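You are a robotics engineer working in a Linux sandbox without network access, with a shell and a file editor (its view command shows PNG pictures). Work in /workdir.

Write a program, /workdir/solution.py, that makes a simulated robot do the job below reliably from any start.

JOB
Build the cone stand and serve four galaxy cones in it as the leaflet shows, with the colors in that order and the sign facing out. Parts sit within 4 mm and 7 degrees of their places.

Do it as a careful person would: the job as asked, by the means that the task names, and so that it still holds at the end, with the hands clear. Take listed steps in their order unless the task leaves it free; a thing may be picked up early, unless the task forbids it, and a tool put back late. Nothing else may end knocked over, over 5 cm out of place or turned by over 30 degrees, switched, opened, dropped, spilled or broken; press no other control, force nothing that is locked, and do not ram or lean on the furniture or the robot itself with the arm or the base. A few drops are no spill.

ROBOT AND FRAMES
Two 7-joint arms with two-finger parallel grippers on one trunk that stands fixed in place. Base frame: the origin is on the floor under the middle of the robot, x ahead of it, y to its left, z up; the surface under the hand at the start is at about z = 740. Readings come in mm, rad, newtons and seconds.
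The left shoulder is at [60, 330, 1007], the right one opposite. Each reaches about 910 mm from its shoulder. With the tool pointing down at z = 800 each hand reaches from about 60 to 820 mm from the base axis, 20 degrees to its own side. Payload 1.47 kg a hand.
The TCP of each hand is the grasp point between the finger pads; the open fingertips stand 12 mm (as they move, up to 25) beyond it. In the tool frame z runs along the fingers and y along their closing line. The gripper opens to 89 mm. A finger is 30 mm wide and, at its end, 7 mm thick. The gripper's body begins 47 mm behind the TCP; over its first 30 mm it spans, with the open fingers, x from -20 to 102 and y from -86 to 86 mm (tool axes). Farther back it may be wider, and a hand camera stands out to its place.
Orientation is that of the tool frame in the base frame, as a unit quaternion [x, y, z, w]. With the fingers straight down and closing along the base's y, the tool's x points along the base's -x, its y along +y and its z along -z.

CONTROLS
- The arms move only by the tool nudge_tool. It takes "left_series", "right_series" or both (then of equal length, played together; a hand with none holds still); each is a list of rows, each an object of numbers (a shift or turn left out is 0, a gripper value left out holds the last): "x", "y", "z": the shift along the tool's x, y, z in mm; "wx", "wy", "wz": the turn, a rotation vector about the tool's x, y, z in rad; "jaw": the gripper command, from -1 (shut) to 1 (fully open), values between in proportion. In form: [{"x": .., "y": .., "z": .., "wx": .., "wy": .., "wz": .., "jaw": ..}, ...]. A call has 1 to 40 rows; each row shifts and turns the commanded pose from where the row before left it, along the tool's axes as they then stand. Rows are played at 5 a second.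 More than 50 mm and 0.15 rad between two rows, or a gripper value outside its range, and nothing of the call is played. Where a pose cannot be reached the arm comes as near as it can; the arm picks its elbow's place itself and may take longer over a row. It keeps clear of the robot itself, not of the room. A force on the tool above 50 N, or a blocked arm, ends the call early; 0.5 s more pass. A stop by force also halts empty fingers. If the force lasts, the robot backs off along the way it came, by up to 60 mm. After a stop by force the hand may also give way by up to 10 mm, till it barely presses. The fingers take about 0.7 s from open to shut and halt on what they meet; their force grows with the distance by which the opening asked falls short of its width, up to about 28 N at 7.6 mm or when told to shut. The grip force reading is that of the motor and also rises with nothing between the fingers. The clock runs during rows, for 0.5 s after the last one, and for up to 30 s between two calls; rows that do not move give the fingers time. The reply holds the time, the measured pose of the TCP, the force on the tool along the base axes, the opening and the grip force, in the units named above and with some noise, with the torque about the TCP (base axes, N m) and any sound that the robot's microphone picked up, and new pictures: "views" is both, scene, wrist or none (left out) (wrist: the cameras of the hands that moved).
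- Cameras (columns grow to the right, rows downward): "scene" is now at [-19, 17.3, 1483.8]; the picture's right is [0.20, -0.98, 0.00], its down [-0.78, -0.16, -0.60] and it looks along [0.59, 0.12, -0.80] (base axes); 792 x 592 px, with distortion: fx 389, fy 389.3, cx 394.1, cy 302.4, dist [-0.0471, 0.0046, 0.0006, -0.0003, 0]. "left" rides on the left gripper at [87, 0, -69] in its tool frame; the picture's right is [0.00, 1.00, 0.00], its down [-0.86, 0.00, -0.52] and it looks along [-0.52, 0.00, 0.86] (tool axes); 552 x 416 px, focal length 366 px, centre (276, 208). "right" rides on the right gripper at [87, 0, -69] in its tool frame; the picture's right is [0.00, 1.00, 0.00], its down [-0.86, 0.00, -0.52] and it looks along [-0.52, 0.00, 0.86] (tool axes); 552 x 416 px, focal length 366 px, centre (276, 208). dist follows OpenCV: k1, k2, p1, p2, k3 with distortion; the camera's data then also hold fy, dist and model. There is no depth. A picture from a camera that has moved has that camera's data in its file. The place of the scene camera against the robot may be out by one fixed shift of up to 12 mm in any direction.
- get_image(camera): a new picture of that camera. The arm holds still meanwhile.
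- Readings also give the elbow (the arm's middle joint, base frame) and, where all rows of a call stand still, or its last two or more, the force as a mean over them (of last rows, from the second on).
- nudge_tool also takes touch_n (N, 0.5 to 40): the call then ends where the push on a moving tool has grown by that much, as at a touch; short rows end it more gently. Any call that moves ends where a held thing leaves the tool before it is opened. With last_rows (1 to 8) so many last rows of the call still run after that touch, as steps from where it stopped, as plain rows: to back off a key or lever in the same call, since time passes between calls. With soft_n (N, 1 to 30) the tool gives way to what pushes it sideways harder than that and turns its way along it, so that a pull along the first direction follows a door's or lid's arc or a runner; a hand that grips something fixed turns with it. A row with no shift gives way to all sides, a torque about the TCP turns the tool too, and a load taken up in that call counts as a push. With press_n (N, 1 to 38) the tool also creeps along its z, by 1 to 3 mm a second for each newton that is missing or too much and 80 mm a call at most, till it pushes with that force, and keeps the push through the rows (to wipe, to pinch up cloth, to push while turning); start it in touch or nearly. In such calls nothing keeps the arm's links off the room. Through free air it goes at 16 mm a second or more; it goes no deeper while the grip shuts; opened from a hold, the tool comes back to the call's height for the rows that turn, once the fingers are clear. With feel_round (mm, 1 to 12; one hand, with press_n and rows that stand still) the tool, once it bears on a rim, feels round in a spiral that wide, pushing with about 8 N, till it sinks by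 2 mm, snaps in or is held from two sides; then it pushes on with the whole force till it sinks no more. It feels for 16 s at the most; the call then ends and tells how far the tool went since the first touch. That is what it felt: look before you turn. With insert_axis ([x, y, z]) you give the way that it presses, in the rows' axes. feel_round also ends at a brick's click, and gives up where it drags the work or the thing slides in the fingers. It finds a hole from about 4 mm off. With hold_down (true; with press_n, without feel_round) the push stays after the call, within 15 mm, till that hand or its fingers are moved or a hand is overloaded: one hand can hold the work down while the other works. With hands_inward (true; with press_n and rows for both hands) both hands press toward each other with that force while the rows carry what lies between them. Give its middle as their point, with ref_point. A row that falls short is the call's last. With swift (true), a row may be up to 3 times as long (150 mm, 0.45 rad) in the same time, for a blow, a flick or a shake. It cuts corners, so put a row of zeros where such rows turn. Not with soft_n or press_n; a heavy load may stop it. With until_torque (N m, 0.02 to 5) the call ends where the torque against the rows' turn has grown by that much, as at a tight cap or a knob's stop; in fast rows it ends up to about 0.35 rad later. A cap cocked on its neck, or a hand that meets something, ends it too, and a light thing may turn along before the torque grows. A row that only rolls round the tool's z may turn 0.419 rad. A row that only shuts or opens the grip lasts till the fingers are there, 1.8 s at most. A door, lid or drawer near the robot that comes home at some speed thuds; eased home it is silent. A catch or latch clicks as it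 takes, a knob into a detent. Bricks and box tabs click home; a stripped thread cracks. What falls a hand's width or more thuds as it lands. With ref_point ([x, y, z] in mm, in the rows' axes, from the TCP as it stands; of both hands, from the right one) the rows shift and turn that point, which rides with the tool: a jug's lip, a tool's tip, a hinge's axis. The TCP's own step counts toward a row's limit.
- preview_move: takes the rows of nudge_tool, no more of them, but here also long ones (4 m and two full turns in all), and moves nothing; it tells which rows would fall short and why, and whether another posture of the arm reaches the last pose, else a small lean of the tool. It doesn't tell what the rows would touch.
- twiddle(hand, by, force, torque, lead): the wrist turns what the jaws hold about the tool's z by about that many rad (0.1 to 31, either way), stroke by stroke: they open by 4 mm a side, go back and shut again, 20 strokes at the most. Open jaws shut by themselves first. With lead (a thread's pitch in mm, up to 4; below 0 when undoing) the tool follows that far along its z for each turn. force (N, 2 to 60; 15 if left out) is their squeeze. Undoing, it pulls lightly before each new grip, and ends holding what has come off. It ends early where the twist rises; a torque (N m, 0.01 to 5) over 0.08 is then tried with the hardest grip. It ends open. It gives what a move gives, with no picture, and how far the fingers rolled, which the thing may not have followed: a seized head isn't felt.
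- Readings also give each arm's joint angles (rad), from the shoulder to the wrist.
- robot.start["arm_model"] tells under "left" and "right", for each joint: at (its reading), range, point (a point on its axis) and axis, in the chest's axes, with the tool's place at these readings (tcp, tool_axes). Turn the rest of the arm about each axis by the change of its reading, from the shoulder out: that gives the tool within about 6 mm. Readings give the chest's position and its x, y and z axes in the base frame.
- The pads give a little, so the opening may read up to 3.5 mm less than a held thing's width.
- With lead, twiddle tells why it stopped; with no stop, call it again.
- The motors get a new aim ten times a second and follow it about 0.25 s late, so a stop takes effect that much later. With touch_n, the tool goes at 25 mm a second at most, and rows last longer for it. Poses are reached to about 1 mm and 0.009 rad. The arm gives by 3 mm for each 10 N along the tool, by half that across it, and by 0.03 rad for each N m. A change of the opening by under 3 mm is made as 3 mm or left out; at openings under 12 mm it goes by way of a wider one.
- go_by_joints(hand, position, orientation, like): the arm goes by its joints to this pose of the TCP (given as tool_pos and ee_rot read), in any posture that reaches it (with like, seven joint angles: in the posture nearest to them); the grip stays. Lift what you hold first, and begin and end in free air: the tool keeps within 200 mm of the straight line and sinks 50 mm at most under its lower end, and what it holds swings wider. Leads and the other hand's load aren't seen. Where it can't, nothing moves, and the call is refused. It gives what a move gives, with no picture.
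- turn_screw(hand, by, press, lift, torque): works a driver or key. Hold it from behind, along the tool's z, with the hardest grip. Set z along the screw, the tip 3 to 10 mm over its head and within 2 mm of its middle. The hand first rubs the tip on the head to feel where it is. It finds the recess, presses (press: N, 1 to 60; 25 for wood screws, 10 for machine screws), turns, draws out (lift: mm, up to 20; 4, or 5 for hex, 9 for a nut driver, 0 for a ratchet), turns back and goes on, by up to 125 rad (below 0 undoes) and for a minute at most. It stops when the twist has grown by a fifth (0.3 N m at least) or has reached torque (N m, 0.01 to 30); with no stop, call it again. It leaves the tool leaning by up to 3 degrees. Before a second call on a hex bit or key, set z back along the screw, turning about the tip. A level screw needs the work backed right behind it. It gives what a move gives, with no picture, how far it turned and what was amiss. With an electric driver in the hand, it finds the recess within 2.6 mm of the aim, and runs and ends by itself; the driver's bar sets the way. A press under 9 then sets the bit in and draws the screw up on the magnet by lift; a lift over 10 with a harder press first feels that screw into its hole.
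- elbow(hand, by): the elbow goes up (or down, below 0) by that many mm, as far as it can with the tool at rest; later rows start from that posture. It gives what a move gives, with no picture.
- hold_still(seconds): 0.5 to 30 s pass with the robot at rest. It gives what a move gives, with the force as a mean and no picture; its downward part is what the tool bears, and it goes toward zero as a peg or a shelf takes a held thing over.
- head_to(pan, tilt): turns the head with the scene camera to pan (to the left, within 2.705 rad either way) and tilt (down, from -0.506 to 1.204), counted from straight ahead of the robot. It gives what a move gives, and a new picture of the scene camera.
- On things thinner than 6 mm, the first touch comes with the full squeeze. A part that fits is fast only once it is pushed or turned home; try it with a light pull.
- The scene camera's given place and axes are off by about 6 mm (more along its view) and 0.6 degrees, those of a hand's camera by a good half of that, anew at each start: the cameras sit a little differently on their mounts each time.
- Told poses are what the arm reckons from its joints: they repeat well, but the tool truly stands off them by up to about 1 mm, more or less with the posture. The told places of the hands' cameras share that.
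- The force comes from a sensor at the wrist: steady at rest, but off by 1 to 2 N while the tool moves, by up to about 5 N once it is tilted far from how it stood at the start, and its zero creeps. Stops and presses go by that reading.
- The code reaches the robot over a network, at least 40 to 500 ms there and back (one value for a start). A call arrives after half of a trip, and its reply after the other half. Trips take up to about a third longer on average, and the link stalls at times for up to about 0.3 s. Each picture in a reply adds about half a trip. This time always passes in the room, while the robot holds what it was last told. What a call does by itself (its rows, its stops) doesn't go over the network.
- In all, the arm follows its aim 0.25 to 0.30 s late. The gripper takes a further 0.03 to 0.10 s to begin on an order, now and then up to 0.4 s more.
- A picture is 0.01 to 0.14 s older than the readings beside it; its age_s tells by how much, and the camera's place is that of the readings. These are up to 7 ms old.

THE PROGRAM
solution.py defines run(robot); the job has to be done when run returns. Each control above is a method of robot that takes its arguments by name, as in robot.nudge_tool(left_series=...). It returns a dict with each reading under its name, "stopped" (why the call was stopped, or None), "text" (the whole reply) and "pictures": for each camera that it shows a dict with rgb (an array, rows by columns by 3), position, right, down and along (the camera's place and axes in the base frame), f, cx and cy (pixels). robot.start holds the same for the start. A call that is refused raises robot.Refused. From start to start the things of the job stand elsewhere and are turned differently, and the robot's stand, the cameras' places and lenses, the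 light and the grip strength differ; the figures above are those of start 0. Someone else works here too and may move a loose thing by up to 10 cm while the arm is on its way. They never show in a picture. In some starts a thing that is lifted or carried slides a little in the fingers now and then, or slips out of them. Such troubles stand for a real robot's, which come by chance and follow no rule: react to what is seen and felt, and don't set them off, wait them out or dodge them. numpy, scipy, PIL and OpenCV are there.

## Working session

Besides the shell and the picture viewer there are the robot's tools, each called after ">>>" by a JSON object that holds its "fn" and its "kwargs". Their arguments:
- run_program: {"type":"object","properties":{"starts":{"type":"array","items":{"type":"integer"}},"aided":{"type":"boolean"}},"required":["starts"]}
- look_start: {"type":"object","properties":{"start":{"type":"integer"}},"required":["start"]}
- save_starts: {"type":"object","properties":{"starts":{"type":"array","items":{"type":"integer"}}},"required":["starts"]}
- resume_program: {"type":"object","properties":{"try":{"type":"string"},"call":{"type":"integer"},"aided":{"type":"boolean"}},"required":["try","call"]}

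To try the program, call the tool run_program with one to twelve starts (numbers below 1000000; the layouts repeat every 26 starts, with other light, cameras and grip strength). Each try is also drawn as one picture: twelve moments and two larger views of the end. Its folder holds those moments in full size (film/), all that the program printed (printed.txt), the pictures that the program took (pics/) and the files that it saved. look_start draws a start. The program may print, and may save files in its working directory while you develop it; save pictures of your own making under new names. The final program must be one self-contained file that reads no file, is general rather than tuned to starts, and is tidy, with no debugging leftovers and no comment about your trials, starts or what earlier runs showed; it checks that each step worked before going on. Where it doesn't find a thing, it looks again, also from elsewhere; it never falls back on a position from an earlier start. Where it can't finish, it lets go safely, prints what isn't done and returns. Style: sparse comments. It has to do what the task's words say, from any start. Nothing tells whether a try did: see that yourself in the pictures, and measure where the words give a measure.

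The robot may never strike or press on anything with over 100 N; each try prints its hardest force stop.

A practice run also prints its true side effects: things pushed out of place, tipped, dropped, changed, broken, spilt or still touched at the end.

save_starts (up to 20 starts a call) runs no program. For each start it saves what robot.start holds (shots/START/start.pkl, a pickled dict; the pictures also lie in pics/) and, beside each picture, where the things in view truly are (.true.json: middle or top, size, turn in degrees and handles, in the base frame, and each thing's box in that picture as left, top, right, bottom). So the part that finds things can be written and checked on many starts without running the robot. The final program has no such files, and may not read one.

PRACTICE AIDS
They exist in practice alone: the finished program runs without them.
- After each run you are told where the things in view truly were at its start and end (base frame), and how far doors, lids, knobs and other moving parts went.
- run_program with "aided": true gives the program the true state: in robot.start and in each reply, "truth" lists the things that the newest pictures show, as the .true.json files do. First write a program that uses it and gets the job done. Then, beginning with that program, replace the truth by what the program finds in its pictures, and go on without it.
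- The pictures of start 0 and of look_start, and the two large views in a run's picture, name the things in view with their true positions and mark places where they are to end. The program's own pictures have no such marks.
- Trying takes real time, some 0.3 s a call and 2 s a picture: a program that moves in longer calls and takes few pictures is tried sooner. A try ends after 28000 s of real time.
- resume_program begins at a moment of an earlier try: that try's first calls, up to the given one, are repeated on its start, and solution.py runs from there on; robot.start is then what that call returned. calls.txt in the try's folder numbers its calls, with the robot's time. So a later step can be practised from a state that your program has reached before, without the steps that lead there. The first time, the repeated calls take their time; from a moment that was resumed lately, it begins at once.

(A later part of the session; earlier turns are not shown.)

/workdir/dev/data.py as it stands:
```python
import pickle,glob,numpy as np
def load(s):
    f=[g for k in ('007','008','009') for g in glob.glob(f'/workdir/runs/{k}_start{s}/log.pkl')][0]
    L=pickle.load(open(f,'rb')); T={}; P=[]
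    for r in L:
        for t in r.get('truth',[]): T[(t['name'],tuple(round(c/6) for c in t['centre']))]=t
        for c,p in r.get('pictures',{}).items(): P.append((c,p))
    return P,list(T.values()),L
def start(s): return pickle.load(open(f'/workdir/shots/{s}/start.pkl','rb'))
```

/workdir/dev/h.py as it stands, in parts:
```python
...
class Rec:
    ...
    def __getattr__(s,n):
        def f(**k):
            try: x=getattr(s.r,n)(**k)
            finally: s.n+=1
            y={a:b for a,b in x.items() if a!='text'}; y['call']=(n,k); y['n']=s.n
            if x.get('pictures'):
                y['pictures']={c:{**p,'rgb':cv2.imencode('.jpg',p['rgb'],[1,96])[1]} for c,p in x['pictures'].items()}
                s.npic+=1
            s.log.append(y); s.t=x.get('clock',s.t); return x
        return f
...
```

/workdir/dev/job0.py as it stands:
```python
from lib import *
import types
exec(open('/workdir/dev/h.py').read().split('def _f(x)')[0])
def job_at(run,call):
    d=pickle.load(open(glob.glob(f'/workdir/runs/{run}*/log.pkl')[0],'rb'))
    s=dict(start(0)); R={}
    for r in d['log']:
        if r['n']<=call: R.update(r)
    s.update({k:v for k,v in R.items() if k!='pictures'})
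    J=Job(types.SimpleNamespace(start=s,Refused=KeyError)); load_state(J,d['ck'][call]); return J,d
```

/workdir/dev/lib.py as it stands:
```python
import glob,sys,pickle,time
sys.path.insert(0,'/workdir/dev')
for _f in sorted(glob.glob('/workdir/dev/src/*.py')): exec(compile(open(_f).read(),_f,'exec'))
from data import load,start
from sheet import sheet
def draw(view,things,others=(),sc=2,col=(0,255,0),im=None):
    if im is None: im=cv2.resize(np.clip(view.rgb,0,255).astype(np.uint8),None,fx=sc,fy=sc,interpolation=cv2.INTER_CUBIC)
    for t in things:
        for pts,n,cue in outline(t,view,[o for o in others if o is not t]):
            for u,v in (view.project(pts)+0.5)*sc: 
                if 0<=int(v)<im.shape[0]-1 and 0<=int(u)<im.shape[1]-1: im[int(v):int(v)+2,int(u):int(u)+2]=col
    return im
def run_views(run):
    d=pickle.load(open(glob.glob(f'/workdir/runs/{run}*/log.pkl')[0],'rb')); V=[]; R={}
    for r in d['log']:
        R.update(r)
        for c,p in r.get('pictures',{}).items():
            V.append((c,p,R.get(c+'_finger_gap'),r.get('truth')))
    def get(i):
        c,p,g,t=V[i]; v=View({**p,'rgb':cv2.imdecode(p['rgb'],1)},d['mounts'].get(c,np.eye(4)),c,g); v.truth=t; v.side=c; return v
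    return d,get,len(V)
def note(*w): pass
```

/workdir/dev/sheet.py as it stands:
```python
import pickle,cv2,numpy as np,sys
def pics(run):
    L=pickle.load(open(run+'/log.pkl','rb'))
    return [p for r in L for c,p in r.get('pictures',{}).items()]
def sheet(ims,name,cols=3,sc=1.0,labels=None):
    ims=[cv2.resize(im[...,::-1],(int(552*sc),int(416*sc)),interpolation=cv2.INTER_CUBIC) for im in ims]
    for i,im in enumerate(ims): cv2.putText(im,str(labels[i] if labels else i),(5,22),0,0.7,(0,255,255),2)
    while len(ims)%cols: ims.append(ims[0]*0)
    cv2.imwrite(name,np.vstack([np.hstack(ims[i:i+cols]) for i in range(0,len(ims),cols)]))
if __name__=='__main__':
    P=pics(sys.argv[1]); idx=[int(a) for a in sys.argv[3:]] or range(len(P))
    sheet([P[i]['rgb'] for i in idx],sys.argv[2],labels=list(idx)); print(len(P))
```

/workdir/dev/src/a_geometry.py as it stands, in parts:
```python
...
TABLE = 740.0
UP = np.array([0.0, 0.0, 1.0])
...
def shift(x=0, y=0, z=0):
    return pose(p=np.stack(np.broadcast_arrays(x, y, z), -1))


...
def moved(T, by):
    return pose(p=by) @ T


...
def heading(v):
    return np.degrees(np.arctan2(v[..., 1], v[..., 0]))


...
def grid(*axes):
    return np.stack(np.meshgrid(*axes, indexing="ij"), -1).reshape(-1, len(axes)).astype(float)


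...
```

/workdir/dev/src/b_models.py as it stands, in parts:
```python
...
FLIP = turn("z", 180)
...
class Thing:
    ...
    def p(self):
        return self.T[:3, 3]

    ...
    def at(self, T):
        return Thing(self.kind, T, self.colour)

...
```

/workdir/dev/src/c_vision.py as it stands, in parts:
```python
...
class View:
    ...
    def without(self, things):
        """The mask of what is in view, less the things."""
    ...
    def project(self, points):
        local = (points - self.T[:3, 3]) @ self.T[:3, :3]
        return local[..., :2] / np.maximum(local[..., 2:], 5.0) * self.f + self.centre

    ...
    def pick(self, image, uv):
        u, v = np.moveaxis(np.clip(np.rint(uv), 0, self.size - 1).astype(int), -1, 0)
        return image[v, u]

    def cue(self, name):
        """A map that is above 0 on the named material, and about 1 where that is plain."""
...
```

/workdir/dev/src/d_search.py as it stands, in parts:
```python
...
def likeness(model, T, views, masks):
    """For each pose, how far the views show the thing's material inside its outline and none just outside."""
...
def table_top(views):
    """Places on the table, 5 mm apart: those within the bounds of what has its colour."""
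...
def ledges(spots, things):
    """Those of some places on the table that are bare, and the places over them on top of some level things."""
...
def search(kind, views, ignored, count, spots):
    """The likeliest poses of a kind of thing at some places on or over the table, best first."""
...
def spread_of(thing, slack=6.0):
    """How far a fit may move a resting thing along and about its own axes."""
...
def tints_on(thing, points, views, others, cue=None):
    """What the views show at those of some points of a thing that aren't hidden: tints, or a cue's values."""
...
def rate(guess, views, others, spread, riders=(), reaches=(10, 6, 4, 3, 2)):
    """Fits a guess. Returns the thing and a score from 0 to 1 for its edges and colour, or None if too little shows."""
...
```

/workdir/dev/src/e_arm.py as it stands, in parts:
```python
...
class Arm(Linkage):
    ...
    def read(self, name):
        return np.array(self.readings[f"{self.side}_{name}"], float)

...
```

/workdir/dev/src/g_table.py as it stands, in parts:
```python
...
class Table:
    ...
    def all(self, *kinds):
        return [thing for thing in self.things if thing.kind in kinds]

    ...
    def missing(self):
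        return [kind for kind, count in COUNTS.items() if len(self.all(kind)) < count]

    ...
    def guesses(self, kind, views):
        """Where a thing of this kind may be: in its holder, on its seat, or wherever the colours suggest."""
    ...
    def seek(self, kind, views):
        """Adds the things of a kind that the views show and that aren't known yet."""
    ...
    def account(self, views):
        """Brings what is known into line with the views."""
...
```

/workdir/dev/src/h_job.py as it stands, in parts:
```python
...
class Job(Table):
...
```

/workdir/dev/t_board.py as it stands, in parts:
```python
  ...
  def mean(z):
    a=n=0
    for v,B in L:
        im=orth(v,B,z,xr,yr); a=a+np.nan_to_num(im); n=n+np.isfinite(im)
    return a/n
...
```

>>> {"fn": "run_program", "kwargs": {"starts": [31,35,40,42,46], "aided": true}}

```text
start 31: the program ran to its end; ended at 341 s after 156 calls; force stops 0; side effects: none; picture: runs/037_start31/film.png
truly, at the start (base frame, mm): cone stand base middle [450.0, 120.0, 749.0], turned -175.0 degrees; galaxy sign middle [797.0, -165.0, 772.0], turned -90.0 degrees; stand pillar middle [593.0, 5.0, 782.0], turned 86.0 degrees; stand pillar middle [494.0, -6.0, 782.0], turned -73.0 degrees; holed rail middle [651.0, 421.0, 764.0], turned 0.0 degrees; waffle cone middle [532.0, 595.0, 754.0], turned 114.0 degrees; blue ice cream ball middle [890.0, -202.0, 762.0], turned -159.0 degrees; wafer roll middle [616.0, -198.0, 783.0], turned -90.0 degrees; waffle cone middle [360.0, 377.0, 754.0], turned -79.0 degrees; pink ice cream ball middle [692.0, -264.0, 762.0], turned -7.0 degrees; wafer roll middle [652.0, -198.0, 783.0], turned -90.0 degrees; waffle cone middle [601.0, 323.0, 754.0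], turned 16.0 degrees; black ice cream ball middle [721.0, -85.0, 771.0], turned 82.0 degrees; wafer roll middle [688.0, -198.0, 783.0], turned -90.0 degrees; waffle cone middle [745.0, 583.0, 754.0], turned 108.0 degrees; purple ice cream ball middle [638.0, -101.0, 771.0], turned -105.0 degrees
truly, at the end (base frame, mm): cone stand base middle [450.0, 120.0, 749.0], turned -175.0 degrees; galaxy sign middle [762.0, -200.0, 762.0], turned -84.0 degrees; stand pillar middle [593.0, 5.0, 782.0], turned 86.0 degrees; stand pillar middle [494.0, -6.0, 782.0], turned -73.0 degrees; holed rail middle [651.0, 421.0, 764.0], turned 0.0 degrees; waffle cone middle [532.0, 595.0, 754.0], turned 114.0 degrees; blue ice cream ball middle [890.0, -202.0, 762.0], turned -159.0 degrees; wafer roll middle [616.0, -198.0, 783.0], turned -90.0 degrees; waffle cone middle [360.0, 377.0, 754.0], turned -79.0 degrees; pink ice cream ball middle [692.0, -264.0, 762.0], turned -7.0 degrees; wafer roll middle [652.0, -198.0, 783.0], turned -90.0 degrees; waffle cone middle [601.0, 323.0, 754.0], turned 16.0 degrees; black ice cream ball middle [721.0, -85.0, 771.0], turned 82.0 degrees; wafer roll middle [688.0, -198.0, 783.0], turned -90.0 degrees; waffle cone middle [745.0, 583.0, 754.0], turned 108.0 degrees; purple ice cream ball middle [638.0, -101.0, 771.0], turned -105.0 degrees
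the sign is no longer in the right hand
The job is not finished: no hand can get at the sign.
Not in place: sign 1, pillar 1, pillar 2, rail 1, cone 1, cone 2, cone 3, cone 4, ball 1, ball 2, ball 3, ball 4, wafer 1, wafer 2, wafer 3, wafer 4

start 35: the program ran to its end; ended at 7174 s after 4671 calls; force stops 0; side effects: none; picture: runs/037_start35/film.png
truly, at the start (base frame, mm): cone stand base middle [531.0, 202.0, 749.0], turned -173.0 degrees; galaxy sign middle [797.0, -215.0, 772.0], turned -90.0 degrees; stand pillar middle [603.0, -308.0, 782.0], turned 77.0 degrees; stand pillar middle [895.0, -259.0, 782.0], turned -136.0 degrees; holed rail middle [651.0, 371.0, 764.0], turned 0.0 degrees; waffle cone middle [362.0, 465.0, 754.0], turned -22.0 degrees; blue ice cream ball middle [688.0, -105.0, 766.0], turned 158.0 degrees; wafer roll middle [616.0, -248.0, 783.0], turned -90.0 degrees; waffle cone middle [523.0, 542.0, 754.0], turned 91.0 degrees; pink ice cream ball middle [451.0, 60.0, 762.0], turned -128.0 degrees; wafer roll middle [652.0, -248.0, 783.0], turned -90.0 degrees; waffle cone middle [900.0, 493.0, 754.0], turned 20.0 degrees; black ice cream ball middle [696.0, 61.0, 762.0], turned 169.0 degrees; wafer roll middle [688.0, -248.0, 783.0], turned -90.0 degrees; waffle cone middle [705.0, 555.0, 754.0], turned -45.0 degrees; purple ice cream ball middle [403.0, -197.0, 762.0], turned 49.0 degrees
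truly, at the end (base frame, mm): cone stand base middle [531.0, 202.0, 749.0], turned -173.0 degrees; galaxy sign middle [525.0, 246.0, 774.0], turned -173.0 degrees; stand pillar middle [360.0, -62.0, 782.0], turned -41.0 degrees; stand pillar middle [386.0, 170.0, 791.0], turned -103.0 degrees; holed rail middle [594.0, 224.0, 762.0], turned 12.0 degrees; waffle cone middle [362.0, 465.0, 754.0], turned -22.0 degrees; blue ice cream ball middle [688.0, -105.0, 766.0], turned 158.0 degrees; wafer roll middle [616.0, -248.0, 783.0], turned -90.0 degrees; waffle cone middle [523.0, 542.0, 754.0], turned 91.0 degrees; pink ice cream ball middle [451.0, 60.0, 762.0], turned -128.0 degrees; wafer roll middle [652.0, -248.0, 783.0], turned -90.0 degrees; waffle cone middle [900.0, 493.0, 754.0], turned 20.0 degrees; black ice cream ball middle [696.0, 61.0, 762.0], turned 169.0 degrees; wafer roll middle [688.0, -248.0, 783.0], turned -90.0 degrees; waffle cone middle [705.0, 555.0, 754.0], turned -45.0 degrees; purple ice cream ball middle [403.0, -197.0, 762.0], turned 49.0 degrees
the sign is no longer in the right hand
the grip on the sign failed
the pillar is no longer in the right hand
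the pillar is no longer in the right hand
the rail is no longer in the left hand
the pillar didn't stay where it was put
the pillar doesn't go in
the pillar doesn't go in
the pillar doesn't go in
the pillar doesn't go in
the pillar doesn't go in
the pillar doesn't go in
the pillar doesn't go in
the pillar doesn't go in
the pillar doesn't go in
the pillar doesn't go in
the pillar doesn't go in
the pillar doesn't go in
the pillar doesn't go in
the pillar doesn't go in
the pillar doesn't go in
the pillar doesn't go in
the pillar doesn't go in
the pillar doesn't go in
the pillar doesn't go in
the pillar doesn't go in
the pillar doesn't go in
the pillar doesn't go in
the pillar doesn't go in
the pillar doesn't go in
the pillar doesn't go in
the pillar doesn't go in
the pillar doesn't go in
the pillar doesn't go in
the pillar doesn't go in
the pillar doesn't go in
the pillar doesn't go in
the pillar doesn't go in
The job is not finished: too much has gone wrong.
Not in place: pillar 1, rail 1, cone 1, cone 2, cone 3, cone 4, ball 1, ball 2, ball 3, ball 4, wafer 1, wafer 2, wafer 3, wafer 4

start 40: the program ran to its end; ended at 478 s after 222 calls; force stops 0; side effects: none; picture: runs/037_start40/film.png
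truly, at the start (base frame, mm): cone stand base middle [631.0, 100.0, 749.0], turned -88.0 degrees; galaxy sign middle [797.0, -215.0, 772.0], turned -90.0 degrees; stand pillar middle [662.0, -294.0, 782.0], turned 5.0 degrees; stand pillar middle [889.0, -160.0, 782.0], turned 77.0 degrees; holed rail middle [651.0, 371.0, 764.0], turned 0.0 degrees; waffle cone middle [784.0, 539.0, 761.0], turned -155.0 degrees; blue ice cream ball middle [611.0, -182.0, 771.0], turned 51.0 degrees; wafer roll middle [616.0, -248.0, 783.0], turned -90.0 degrees; waffle cone middle [643.0, 556.0, 754.0], turned 68.0 degrees; pink ice cream ball middle [506.0, 172.0, 762.0], turned 28.0 degrees; wafer roll middle [652.0, -248.0, 783.0], turned -90.0 degrees; waffle cone middle [419.0, 401.0, 754.0], turned -163.0 degrees; black ice cream ball middle [476.0, 78.0, 762.0], turned -28.0 degrees; wafer roll middle [688.0, -248.0, 783.0], turned -90.0 degrees; waffle cone middle [762.0, 470.0, 803.0], turned -90.0 degrees; purple ice cream ball middle [430.0, -92.0, 762.0], turned 117.0 degrees
truly, at the end (base frame, mm): cone stand base middle [631.0, 100.0, 749.0], turned -88.0 degrees; galaxy sign middle [720.0, -1.0, 743.0], turned -88.0 degrees; stand pillar middle [662.0, -294.0, 782.0], turned 5.0 degrees; stand pillar middle [889.0, -160.0, 782.0], turned 77.0 degrees; holed rail middle [651.0, 371.0, 764.0], turned 0.0 degrees; waffle cone middle [784.0, 539.0, 761.0], turned -155.0 degrees; blue ice cream ball middle [611.0, -182.0, 771.0], turned 51.0 degrees; wafer roll middle [616.0, -248.0, 783.0], turned -90.0 degrees; waffle cone middle [643.0, 556.0, 754.0], turned 68.0 degrees; pink ice cream ball middle [506.0, 172.0, 762.0], turned 28.0 degrees; wafer roll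 middle [652.0, -248.0, 783.0], turned -90.0 degrees; waffle cone middle [419.0, 401.0, 754.0], turned -163.0 degrees; black ice cream ball middle [476.0, 78.0, 762.0], turned -28.0 degrees; wafer roll middle [688.0, -248.0, 783.0], turned -90.0 degrees; waffle cone middle [762.0, 470.0, 803.0], turned -90.0 degrees; purple ice cream ball middle [430.0, -92.0, 762.0], turned 117.0 degrees
the sign is no longer in the right hand
The job is not finished: no hand can get at the sign.
Not in place: sign 1, pillar 1, pillar 2, rail 1, cone 1, cone 2, cone 3, cone 4, ball 1, ball 2, ball 3, ball 4, wafer 1, wafer 2, wafer 3, wafer 4

start 42: the program ran to its end; ended at 477 s after 231 calls; force stops 0; side effects: none; picture: runs/037_start42/film.png
truly, at the start (base frame, mm): cone stand base middle [433.0, 201.0, 749.0], turned 77.0 degrees; galaxy sign middle [797.0, -115.0, 772.0], turned -90.0 degrees; stand pillar middle [735.0, 148.0, 782.0], turned -76.0 degrees; stand pillar middle [445.0, -14.0, 782.0], turned -56.0 degrees; holed rail middle [651.0, 471.0, 764.0], turned 0.0 degrees; waffle cone middle [662.0, 382.0, 754.0], turned 34.0 degrees; blue ice cream ball middle [719.0, -58.0, 771.0], turned 103.0 degrees; wafer roll middle [616.0, -148.0, 783.0], turned -90.0 degrees; waffle cone middle [353.0, 437.0, 754.0], turned 95.0 degrees; pink ice cream ball middle [362.0, -121.0, 762.0], turned 125.0 degrees; wafer roll middle [652.0, -148.0, 783.0], turned -90.0 degrees; waffle cone middle [357.0, 576.0, 754.0], turned 39.0 degrees; black ice cream ball middle [892.0, -82.0, 762.0], turned -132.0 degrees; wafer roll middle [688.0, -148.0, 783.0], turned -90.0 degrees; waffle cone middle [687.0, 650.0, 754.0], turned -116.0 degrees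; purple ice cream ball middle [616.0, 216.0, 762.0], turned -76.0 degrees
truly, at the end (base frame, mm): cone stand base middle [433.0, 201.0, 749.0], turned 77.0 degrees; galaxy sign middle [828.0, -94.0, 752.0], turned -91.0 degrees; stand pillar middle [735.0, 148.0, 782.0], turned -76.0 degrees; stand pillar middle [445.0, -14.0, 782.0], turned -56.0 degrees; holed rail middle [651.0, 471.0, 764.0], turned 0.0 degrees; waffle cone middle [662.0, 382.0, 754.0], turned 34.0 degrees; blue ice cream ball middle [718.0, -58.0, 771.0], turned 103.0 degrees; wafer roll middle [615.0, -148.0, 783.0], turned -90.0 degrees; waffle cone middle [353.0, 437.0, 754.0], turned 95.0 degrees; pink ice cream ball middle [362.0, -121.0, 762.0], turned 125.0 degrees; wafer roll middle [651.0, -148.0, 783.0], turned -90.0 degrees; waffle cone middle [357.0, 576.0, 754.0], turned 39.0 degrees; black ice cream ball middle [892.0, -82.0, 762.0], turned -132.0 degrees; wafer roll middle [687.0, -148.0, 783.0], turned -90.0 degrees; waffle cone middle [687.0, 650.0, 754.0], turned -116.0 degrees; purple ice cream ball middle [616.0, 216.0, 762.0], turned -76.0 degrees
the sign is no longer in the right hand
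the sign has to be taken another way
the sign is no longer in the right hand
The job is not finished: no hand can get at the sign.
Not in place: sign 1, pillar 1, pillar 2, rail 1, cone 1, cone 2, cone 3, cone 4, ball 1, ball 2, ball 3, ball 4, wafer 1, wafer 2, wafer 3, wafer 4

start 46: the program ran to its end; ended at 312 s after 168 calls; force stops 0; side effects: none; picture: runs/037_start46/film.png
truly, at the start (base frame, mm): cone stand base middle [475.0, 172.0, 749.0], turned -153.0 degrees; galaxy sign middle [797.0, -215.0, 772.0], turned -90.0 degrees; stand pillar middle [386.0, -276.0, 782.0], turned -56.0 degrees; stand pillar middle [557.0, -5.0, 782.0], turned -132.0 degrees; holed rail middle [651.0, 371.0, 764.0], turned 0.0 degrees; waffle cone middle [707.0, 559.0, 754.0], turned 77.0 degrees; blue ice cream ball middle [526.0, -109.0, 767.0], turned -172.0 degrees; wafer roll middle [616.0, -248.0, 783.0], turned -90.0 degrees; waffle cone middle [401.0, 373.0, 754.0], turned -171.0 degrees; pink ice cream ball middle [620.0, -32.0, 762.0], turned -10.0 degrees; wafer roll middle [652.0, -248.0, 783.0], turned -90.0 degrees; waffle cone middle [479.0, 552.0, 754.0], turned 86.0 degrees; black ice cream ball middle [876.0, -237.0, 762.0], turned -90.0 degrees; wafer roll middle [688.0, -248.0, 783.0], turned -90.0 degrees; waffle cone middle [873.0, 442.0, 754.0], turned -175.0 degrees; purple ice cream ball middle [435.0, -54.0, 762.0], turned 133.0 degrees
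truly, at the end (base frame, mm): cone stand base middle [475.0, 172.0, 749.0], turned -153.0 degrees; galaxy sign middle [797.0, -215.0, 772.0], turned -90.0 degrees; stand pillar middle [386.0, -276.0, 782.0], turned -56.0 degrees; stand pillar middle [557.0, -5.0, 782.0], turned -132.0 degrees; holed rail middle [651.0, 371.0, 764.0], turned 0.0 degrees; waffle cone middle [707.0, 559.0, 754.0], turned 77.0 degrees; blue ice cream ball middle [526.0, -109.0, 767.0], turned -172.0 degrees; wafer roll middle [616.0, -248.0, 783.0], turned -90.0 degrees; waffle cone middle [401.0, 373.0, 754.0], turned -171.0 degrees; pink ice cream ball middle [620.0, -32.0, 762.0], turned -10.0 degrees; wafer roll middle [652.0, -248.0, 783.0], turned -90.0 degrees; waffle cone middle [479.0, 552.0, 754.0], turned 86.0 degrees; black ice cream ball middle [876.0, -237.0, 762.0], turned -90.0 degrees; wafer roll middle [688.0, -248.0, 783.0], turned -90.0 degrees; waffle cone middle [873.0, 442.0, 754.0], turned -175.0 degrees; purple ice cream ball middle [435.0, -54.0, 762.0], turned 133.0 degrees
The job is not finished: a rail could not be found.
Not in place: sign 1, pillar 1, pillar 2, rail 1, cone 1, cone 2, cone 3, cone 4, ball 1, ball 2, ball 3, ball 4, wafer 1, wafer 2, wafer 3, wafer 4
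```

```bash
cd /workdir/dev; export OMP_NUM_THREADS=1 OPENBLAS_NUM_THREADS=1; python3 t_sum.py 037 | awk '/^==/{n=0} n++<19' | cut -c1-420; python3 - <<'E'
from PIL import Image
import glob
ims=[]
for s in (31,40,42,35):
    f=sorted(glob.glob(f'/workdir/runs/037_start{s}/pics/*.png')); print(len(f))
E
```

```text
== 037_start31
 blpiblpu
76: sign(797,-166)>0 R7 g0.0 [p25 DROP sign@[780, -170, 834]^[-0.12, -0.01, 0.99]] [p25 trouble the sign is no longer in the right hand]
103: [p28 tumble sign d12.3/30.0° s0.90 e3.1/1°] [p28 tumble sign d60.6/106.5° s0.29] [p28 tumble sign d56.1/60.0° s0.46] [p28 seek sign@[761, -176, 763] 0.87]
113: [p31 shove sign@[760, -175, 762]^[0.86, 0.05, -0.51] 11.22 [-0.0, -1.0, 0.0] 38] [p35 check sign d10.4/2.4° s0.98 e1.8/0°]
144:
cpu 76 313s
== 037_start35
 blpiblpu
74: sign(799,-214)>0 R7 g0.0 [p26 weigh sign d2.2/3.1° s0.92 e3.1/1°] [p26 DROP sign@[685, 83, 873]^[0.06, 0.07, 1.0]] [p26 trouble the sign is no longer in the right hand]
104: [p29 tumble sign d2.1/0.4° s0.95 e3.2/0°] [p29 tumble sign d6.8/20.3° s0.57] [p29 seek sign@[663, 105, 746] 0.92]
121: [p32 shove sign@[663, 105, 744]^[0.66, -0.75, 0.0] 8.77 [-1.0, -0.3, 0.0] 38] [p36 check sign d3.2/0.9° s0.91 e2.1/0°]
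150: sign(651,101)>relay L6 g-52.0 [p39 trouble the grip on the sign failed]
172: [p42 check cone d4.8/2.1° s0.75 e1.9/0°]
182: sign(652,100)>relay L11 g-0.5 [p47 rest 5.67]
224: sign(362,-60)>0 R4 [p54 tumble sign d3.1/3.9° s0.39 e3.1/4°] [p54 renew sign d0.1/0.2° s0.39 e0.3/0°] g0.0 [p56 weigh sign d0.2/0.5° s0.92 e1.2/1°] [p57 weigh sign d0.2/0.5° s0.93 e1.0/1°] i7.0 i8.8 i0.8
276: pillar(604,-309)>0 R2 g-0.4 [p64 DROP pillar@[697, 147, 904]] [p64 trouble the pillar is no longer in the right hand]
301: [p67 tumble pillar d35.9/0.8° s0.55] [p67 seek pillar@[698, 146, 783] 0.89 ]
312: pillar(698,146)>0 L1 g-0.4 i-1.1
347: pillar(896,-258)>1 R2 g-0.8 [p77 DROP pillar@[897, -258, 841]] [p77 trouble the pillar is no longer in the right hand]
370: [p80 tumble pillar d3.2/6.6° s0.28] [p80 tumble pillar d5.3/7.4° s0.29] [p80 seek pillar@[896, -258, 783] 0.90 ]
380: pillar(896,-258)>1 R3 g-0.4 i-0.3
418: rail(652,370)>0 L2 g0.0 [p91 weigh rail d0.1/0.3° s0.95 e0.8/0°] [p91 DROP rail@[581, 240, 864]] [p91 trouble the rail is no longer in the left hand]
446: [p94 check pillar d1.5/0.2° s0.15] [p94 tumble rail d10.2/1.4° s0.79] [p94 tumble rail d3.4/0.2° s0.79] [p94 tumble rail d23.9/9.1° s0.25] [p94 seek rail@[660, 234, 762] 0.76 ] [p94 tumble pillar d8.7/21.1° s0.84 e1.3/1°] [p94 tumble pillar d5.0/13.5° s0.55] [p94 tumble pillar d72.2/82.9° s0.66] [p94 seek pillar@[689, 147, 762] 0.81]
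456: pillar(689,147)>0 L8 g0.1 [p98 still pillar d0.0/0.0° s1.0 e3.3/1°] [p99 weigh pillar d3.4/0.7° s0.79 e5.4/0°] i3.2 [p101 tumble pillar d44.4/49.4° s0.50] [p101 renew pillar d3.3/0.1° s0.07] [p101 trouble the pillar didn't stay where it was put]
494: [p104 check sign d4.2/4.1° s0.97 e1.0/4°] [p104 tumble pillar d7.1/20.0° s0.85 e1.6/1°] [p104 tumble pillar d20.4/35.5° s0.56] [p104 tumble pillar d11.9/29.1° s0.50] [p104 seek pillar@[679, 139, 762] 0.82]
== 037_start40
 blpiblpu
73: sign(798,-215)>0 R6 g0.1 [p26 DROP sign@[677, -9, 880]] [p26 trouble the sign is no longer in the right hand]
103: [p29 tumble sign d10.1/23.5° s0.98 e0.6/1°] [p29 tumble sign d2.4/11.7° s0.55] [p29 tumble sign d24.1/142.6° s0.68] [p29 seek sign@[710, -13, 754] 0.95]
113: [p32 check black ball d0.5/2.4° s0.61 e1.6/5°] [p32 shove sign@[709, -12, 754]^[0.9, 0.02, -0.43] 7.24 [-0.0, -1.0, 0.0] 38] [p36 check sign d4.1/1.1° s0.58 e19.4/2°]
144: [p39 check sign d0.5/0.1° s0.56 e19.8/2°] [p39 shove sign@[713, -44, 754]^[0.9, 0.03, -0.44] 8.07 [0.0, 1.0, 0.0] 38] [p43 check sign d8.4/7.4° s0.79 e8.8/19°]
173: [p46 check sign d2.8/5.7° s0.74 e6.5/13°] [p46 shove sign@[719, -3, 749]^[0.97, 0.03, -0.23] 5.25 [-0.0, -1.0, 0.0] 38] [p50 check sign d0.9/178.4° s0.43]
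210: [p53 check sign d0.7/179.2° s0.43]
cpu 104 465s
== 037_start42
 blpiblpu
73: sign(797,-114)>0 R10 g-0.1 [p25 trouble the sign is no longer in the right hand]
98: [p28 tumble sign d10.6/4.1° s0.86 e23.1/7°] [p28 tumble sign d26.7/176.0° s0.79 e16.0/6°] [p28 seek sign@[788, -115, 795] 0.83]
108: sign(788,-115)>0 R7 [p30 tumble sign d21.6/3.5° s0.96 e1.7/0°] [p30 renew sign d21.9/6.6° s0.93 e1.7/0°] [p31 trouble the sign has to be taken another way]
122: sign(793,-115)>0 R6 g-0.1 [p35 DROP sign@[788, -115, 833]^[-0.27, -0.0, 0.96]] [p35 trouble the sign is no longer in the right hand]
148: [p38 tumble sign d8.5/21.1° s1.00 e0.7/0°] [p38 tumble sign d6.8/23.6° s0.32] [p38 tumble sign d11.6/37.6° s0.59] [p38 seek sign@[825, -121, 753] 0.97]
158: [p41 shove sign@[825, -121, 753]^[0.93, -0.02, -0.36] 8.39 [0.0, 1.0, 0.0] 38] [p45 check sign d2.5/0.5° s0.64 e13.8/0°]
187: [p48 shove sign@[825, -97, 753]^[0.93, -0.02, -0.37] 8.54 [0.0, 1.0, 0.0] 38] [p52 check sign d2.7/0.1° s0.63 e17.5/2°]
216: [p55 check sign d0.4/0.4° s0.59 e17.7/2°]
cpu 93 464s
== 037_start46

cpu 57 295s
42
57
59
521
```

```bash
cd /workdir/dev; export OMP_NUM_THREADS=1 OPENBLAS_NUM_THREADS=1
python3 - <<'E'
s=open('h.py').read()
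s=s.replace("            s.log.append(y); s.t=x.get('clock',s.t); return x","            s.log.append(y); s.t=x.get('clock',s.t); s.t0=s.t0 or s.t\n            if s.t-s.t0>LIMIT: raise RuntimeError('time limit')\n            return x")
s=s.replace("    npic=0\n","    npic=0; t0=0\nLIMIT=1700\n")
open('h.py','w').write(s)
E
cat > t_tmp.py <<'E'
from job0 import *
ims=[];lab=[]
for run,call,ps in (('037_start31',144,(33,34,35)),('037_start40',113,(27,28,29)),('037_start42',158,(36,37,38))):
    J,d=job_at(run,call); _,get,n=run_views(run)
    for i in ps:
        ims.append(draw(get(i),J.all('sign'),[],col=(0,255,0))); lab.append(f'{run[-2:]} {i}')
sheet(ims,'/tmp/a.png',3,0.8,lab)
E
python3 t_tmp.py; grep -E "seek rail|check rail" /workdir/runs/037_start46/notes.txt | head
```

```text
[75 p21 129s] seek rail@[479, 162, 830] 0.09
[118 p34 218s] seek rail@[479, 162, 830] 0.10
[166 p47 295s] seek rail@[480, 162, 829] 0.09
```

View /tmp/a.png

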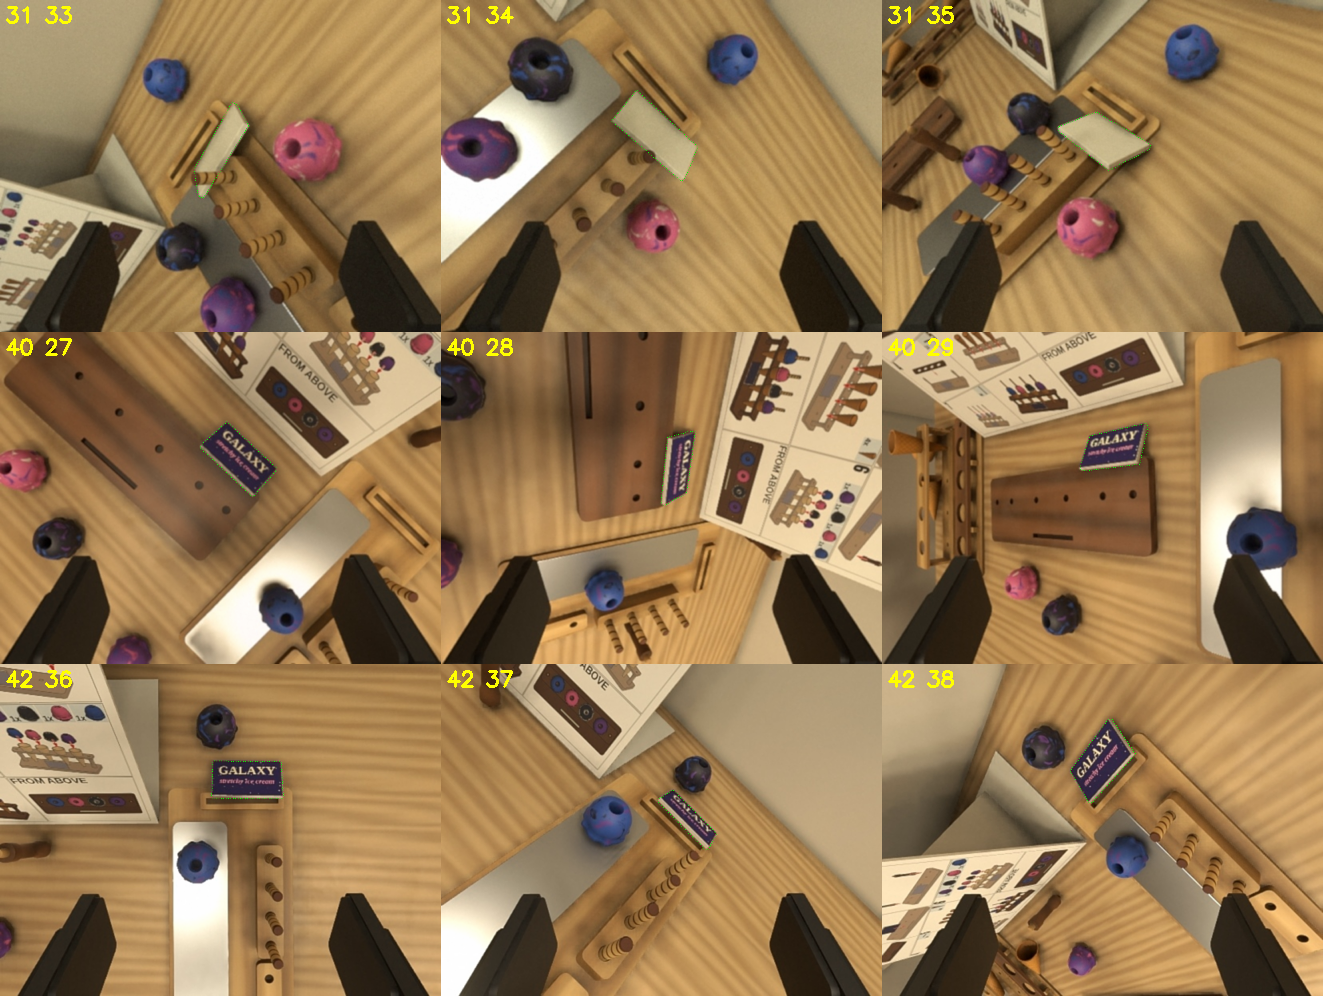

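```bash
cd /workdir/dev; export OMP_NUM_THREADS=1 OPENBLAS_NUM_THREADS=1; cat > t_replay.py <<'E'
"""replays the survey's first stocktaking on the pictures of runs: t_replay.py RUNDIRPREFIX..."""
from lib import *
import types,multiprocessing as mp
def survey(name):
    d,get,n=run_views(name); V=[get(i) for i in range(22)]; J=Job(types.SimpleNamespace(start=start(0),Refused=KeyError)); L=[]
    Job.seek.__globals__['note']=lambda *w:L.append(w); scene,V=V[0],V[1:]
    J.top=table_top(V[:13]); J.things=search("leaflet",[scene]+V[:13],[],1,J.top[J.top[:,0]>600]); b=search("base",V[:13],J.things,1,J.top)[0]
    J.things.append(max((rate(g,V,J.things,spread_of(g)) for g in (b,b.at(b.T@FLIP))),key=score_of)[0])
    return J,V,L,list({(t['name'],tuple(t['centre'])):t for r in d['log'][:76] for t in r.get('truth',[])}.values())
def one(name):
    t0=time.time(); J,V,L,T=survey(name); J.account(V); out=f'{name} {time.time()-t0:.0f}s miss{J.missing()} maybe{[t.kind for t in J.maybe if t.kind in J.missing()]}'; last=None
    for w in L:
        if w[0]!='seek' or w[1] not in J.things: continue
        t=w[1]; nm={'cone':'waffle','ball':f'{t.colour} ice','base':'stand base'}.get(t.kind,t.kind)
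        e=min([np.linalg.norm(t.p-x['centre']) for x in T if nm in x['name']],default=0)
        if w[2]<0.7 or (e>3.5 and t.kind!='wafer'): out+=f' {t.kind}{w[2]*100:.0f}'+(f'!{e:.0f}' if e>3.5 and t.kind!='wafer' else '')
    return out
if __name__=='__main__':
    names=[f.split('/')[-2] for a in sys.argv[1:] for f in sorted(glob.glob(f'/workdir/runs/{a}*/log.pkl'))]
    for o in mp.Pool(2).imap(one,names): print(o,flush=True)
E
cat > t_tmp.py <<'E'
from t_replay import *
J,V,L,T=survey('037_start46')
for g in J.guesses('rail',V): t,s=rate(g,V,J.things,spread_of(g)); print(g.p.round(),heading(g.T[:3,0]).round(),t.p.round(),s)
for sp in (J.top,ledges(J.top,J.all('base'))): print([(t.p.round(),heading(t.T[:3,0]).round()) for t in search('rail',V,J.things,3,sp)])
E
python3 t_tmp.py
```

```text
[481. 159. 828.] -153.0 [480. 162. 830.] 0.092696576090705
[]
[]
```

```bash
cd /workdir/dev; export OMP_NUM_THREADS=1 OPENBLAS_NUM_THREADS=1; cat > t_tmp.py <<'E'
from t_replay import *
J,V,L,T=survey('037_start46'); print(J.top.min(0),J.top.max(0))
r=Thing('rail',shift(651,371,762)); masks=[v.without(J.things) for v in V]
print(likeness(r.model,np.array([moved(r.T,[dx,dy,0]) for dx,dy in((0,0),(-1,-1),(0,5))]),V,masks), rate(r,V,J.things,spread_of(r))[1])
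ims=[];lab=[]
for i in (3,4,6):
    v=V[i]; ims+=[v.rgb.astype(np.uint8)]; lab.append(str(i)); print(np.median(tints_on(r,r.model.core,[v],[]),0).round(2),np.median(tints_on(r,r.model.core,[v],[],'wood')))
for i in (3,4,6): ims+=[np.dstack([np.uint8(np.clip(V[i].cue('wood')*100+128,0,255))]*3)]; lab.append(str(i))
sheet(ims,'/tmp/a.png',3,0.8,lab)
E
python3 t_tmp.py
```

```text
[ 220. -540.    0.] [975. 315.   0.]
[0.70849809 0.71651753 0.5324902 ] 0.9212366580787633
[ 0.03 -0.14 -0.12] -0.06899536
[ 0.1  -0.07 -0.3 ] 1.1496227
[ 0.17  0.02 -0.49] 2.2453785
```

View /tmp/a.png

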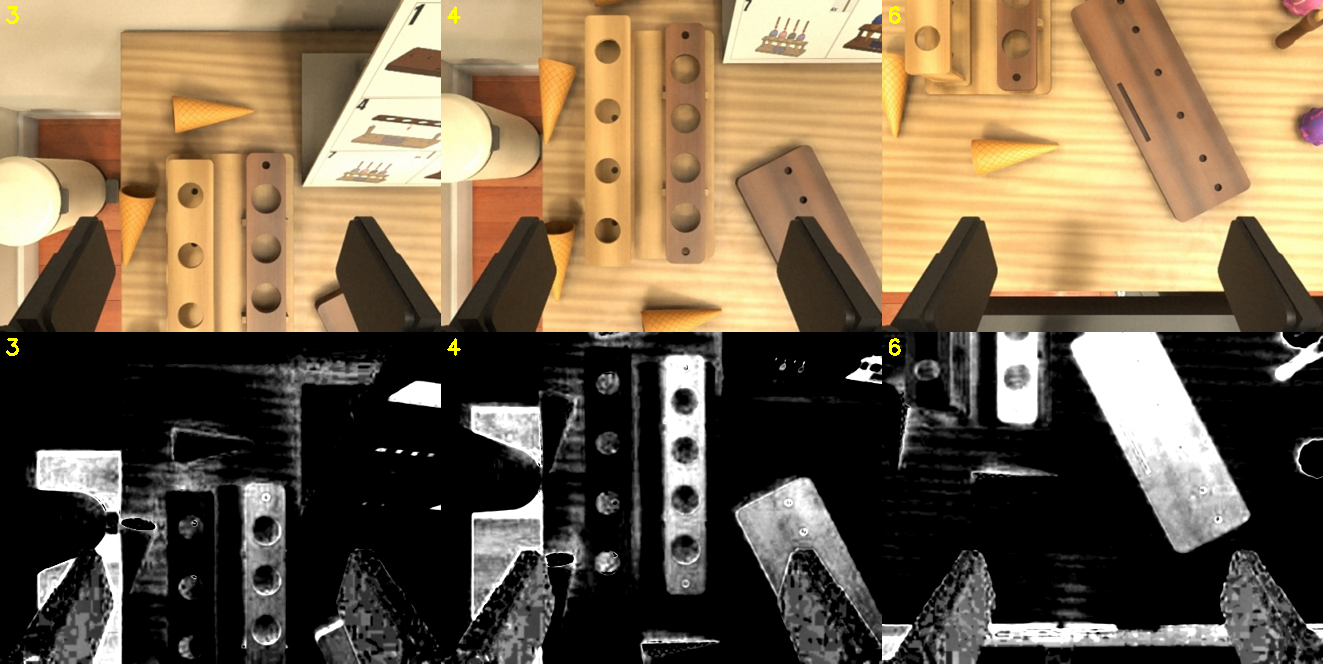

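```bash
cd /workdir/dev; export OMP_NUM_THREADS=1 OPENBLAS_NUM_THREADS=1; cat > t_tmp.py <<'E'
from lib import *
ims=[];lab=[]
for name in ['037_start46','037_start42','037_start40','037_start31','036_start35','036_start37','035_start30','035_start34','035_start41','035_start44','030_start2','030_start29']:
    d,get,n=run_views(name); views=[get(i) for i in range(1,14)]
    xs, ys = np.arange(150, 1050, 5), np.arange(-560, 800, 5)
    spots, votes = grid(xs, ys, [0]), 0
    for view in views:
        uv = view.project(spots + TABLE * UP)
        alike = (np.abs(view.pick(view.tints, uv)) < [0.07, 0.12, 0.6]).all(1)
        votes = votes + view.pick(view.free, uv) * (2 * alike - 1)
    raw=np.uint8(votes > 0).reshape(len(xs), -1); top = cv2.morphologyEx(raw, cv2.MORPH_OPEN, np.ones((7, 7)))
    t=table_top(views); ims.append(cv2.resize(np.dstack([raw*100+top*155]*3)[::-1,::-1],(552,416),interpolation=cv2.INTER_NEAREST)); lab.append(f'{name[-2:]} {t.min(0)[:2]} {t.max(0)[:2]}')
    print(name,np.mean([ (v.rgb[...,0]>250).mean() for v in views]).round(2),end='; ')
sheet(ims,'/tmp/a.png',4,0.6,lab)
E
python3 t_tmp.py
```

```text
037_start46 0.1; 037_start42 0.01; 037_start40 0.0; 037_start31 0.0; 036_start35 0.01; 036_start37 0.01; 035_start30 0.0; 035_start34 0.0; 035_start41 0.01; 035_start44 0.0; 030_start2 0.03; 030_start29 0.0; 
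```

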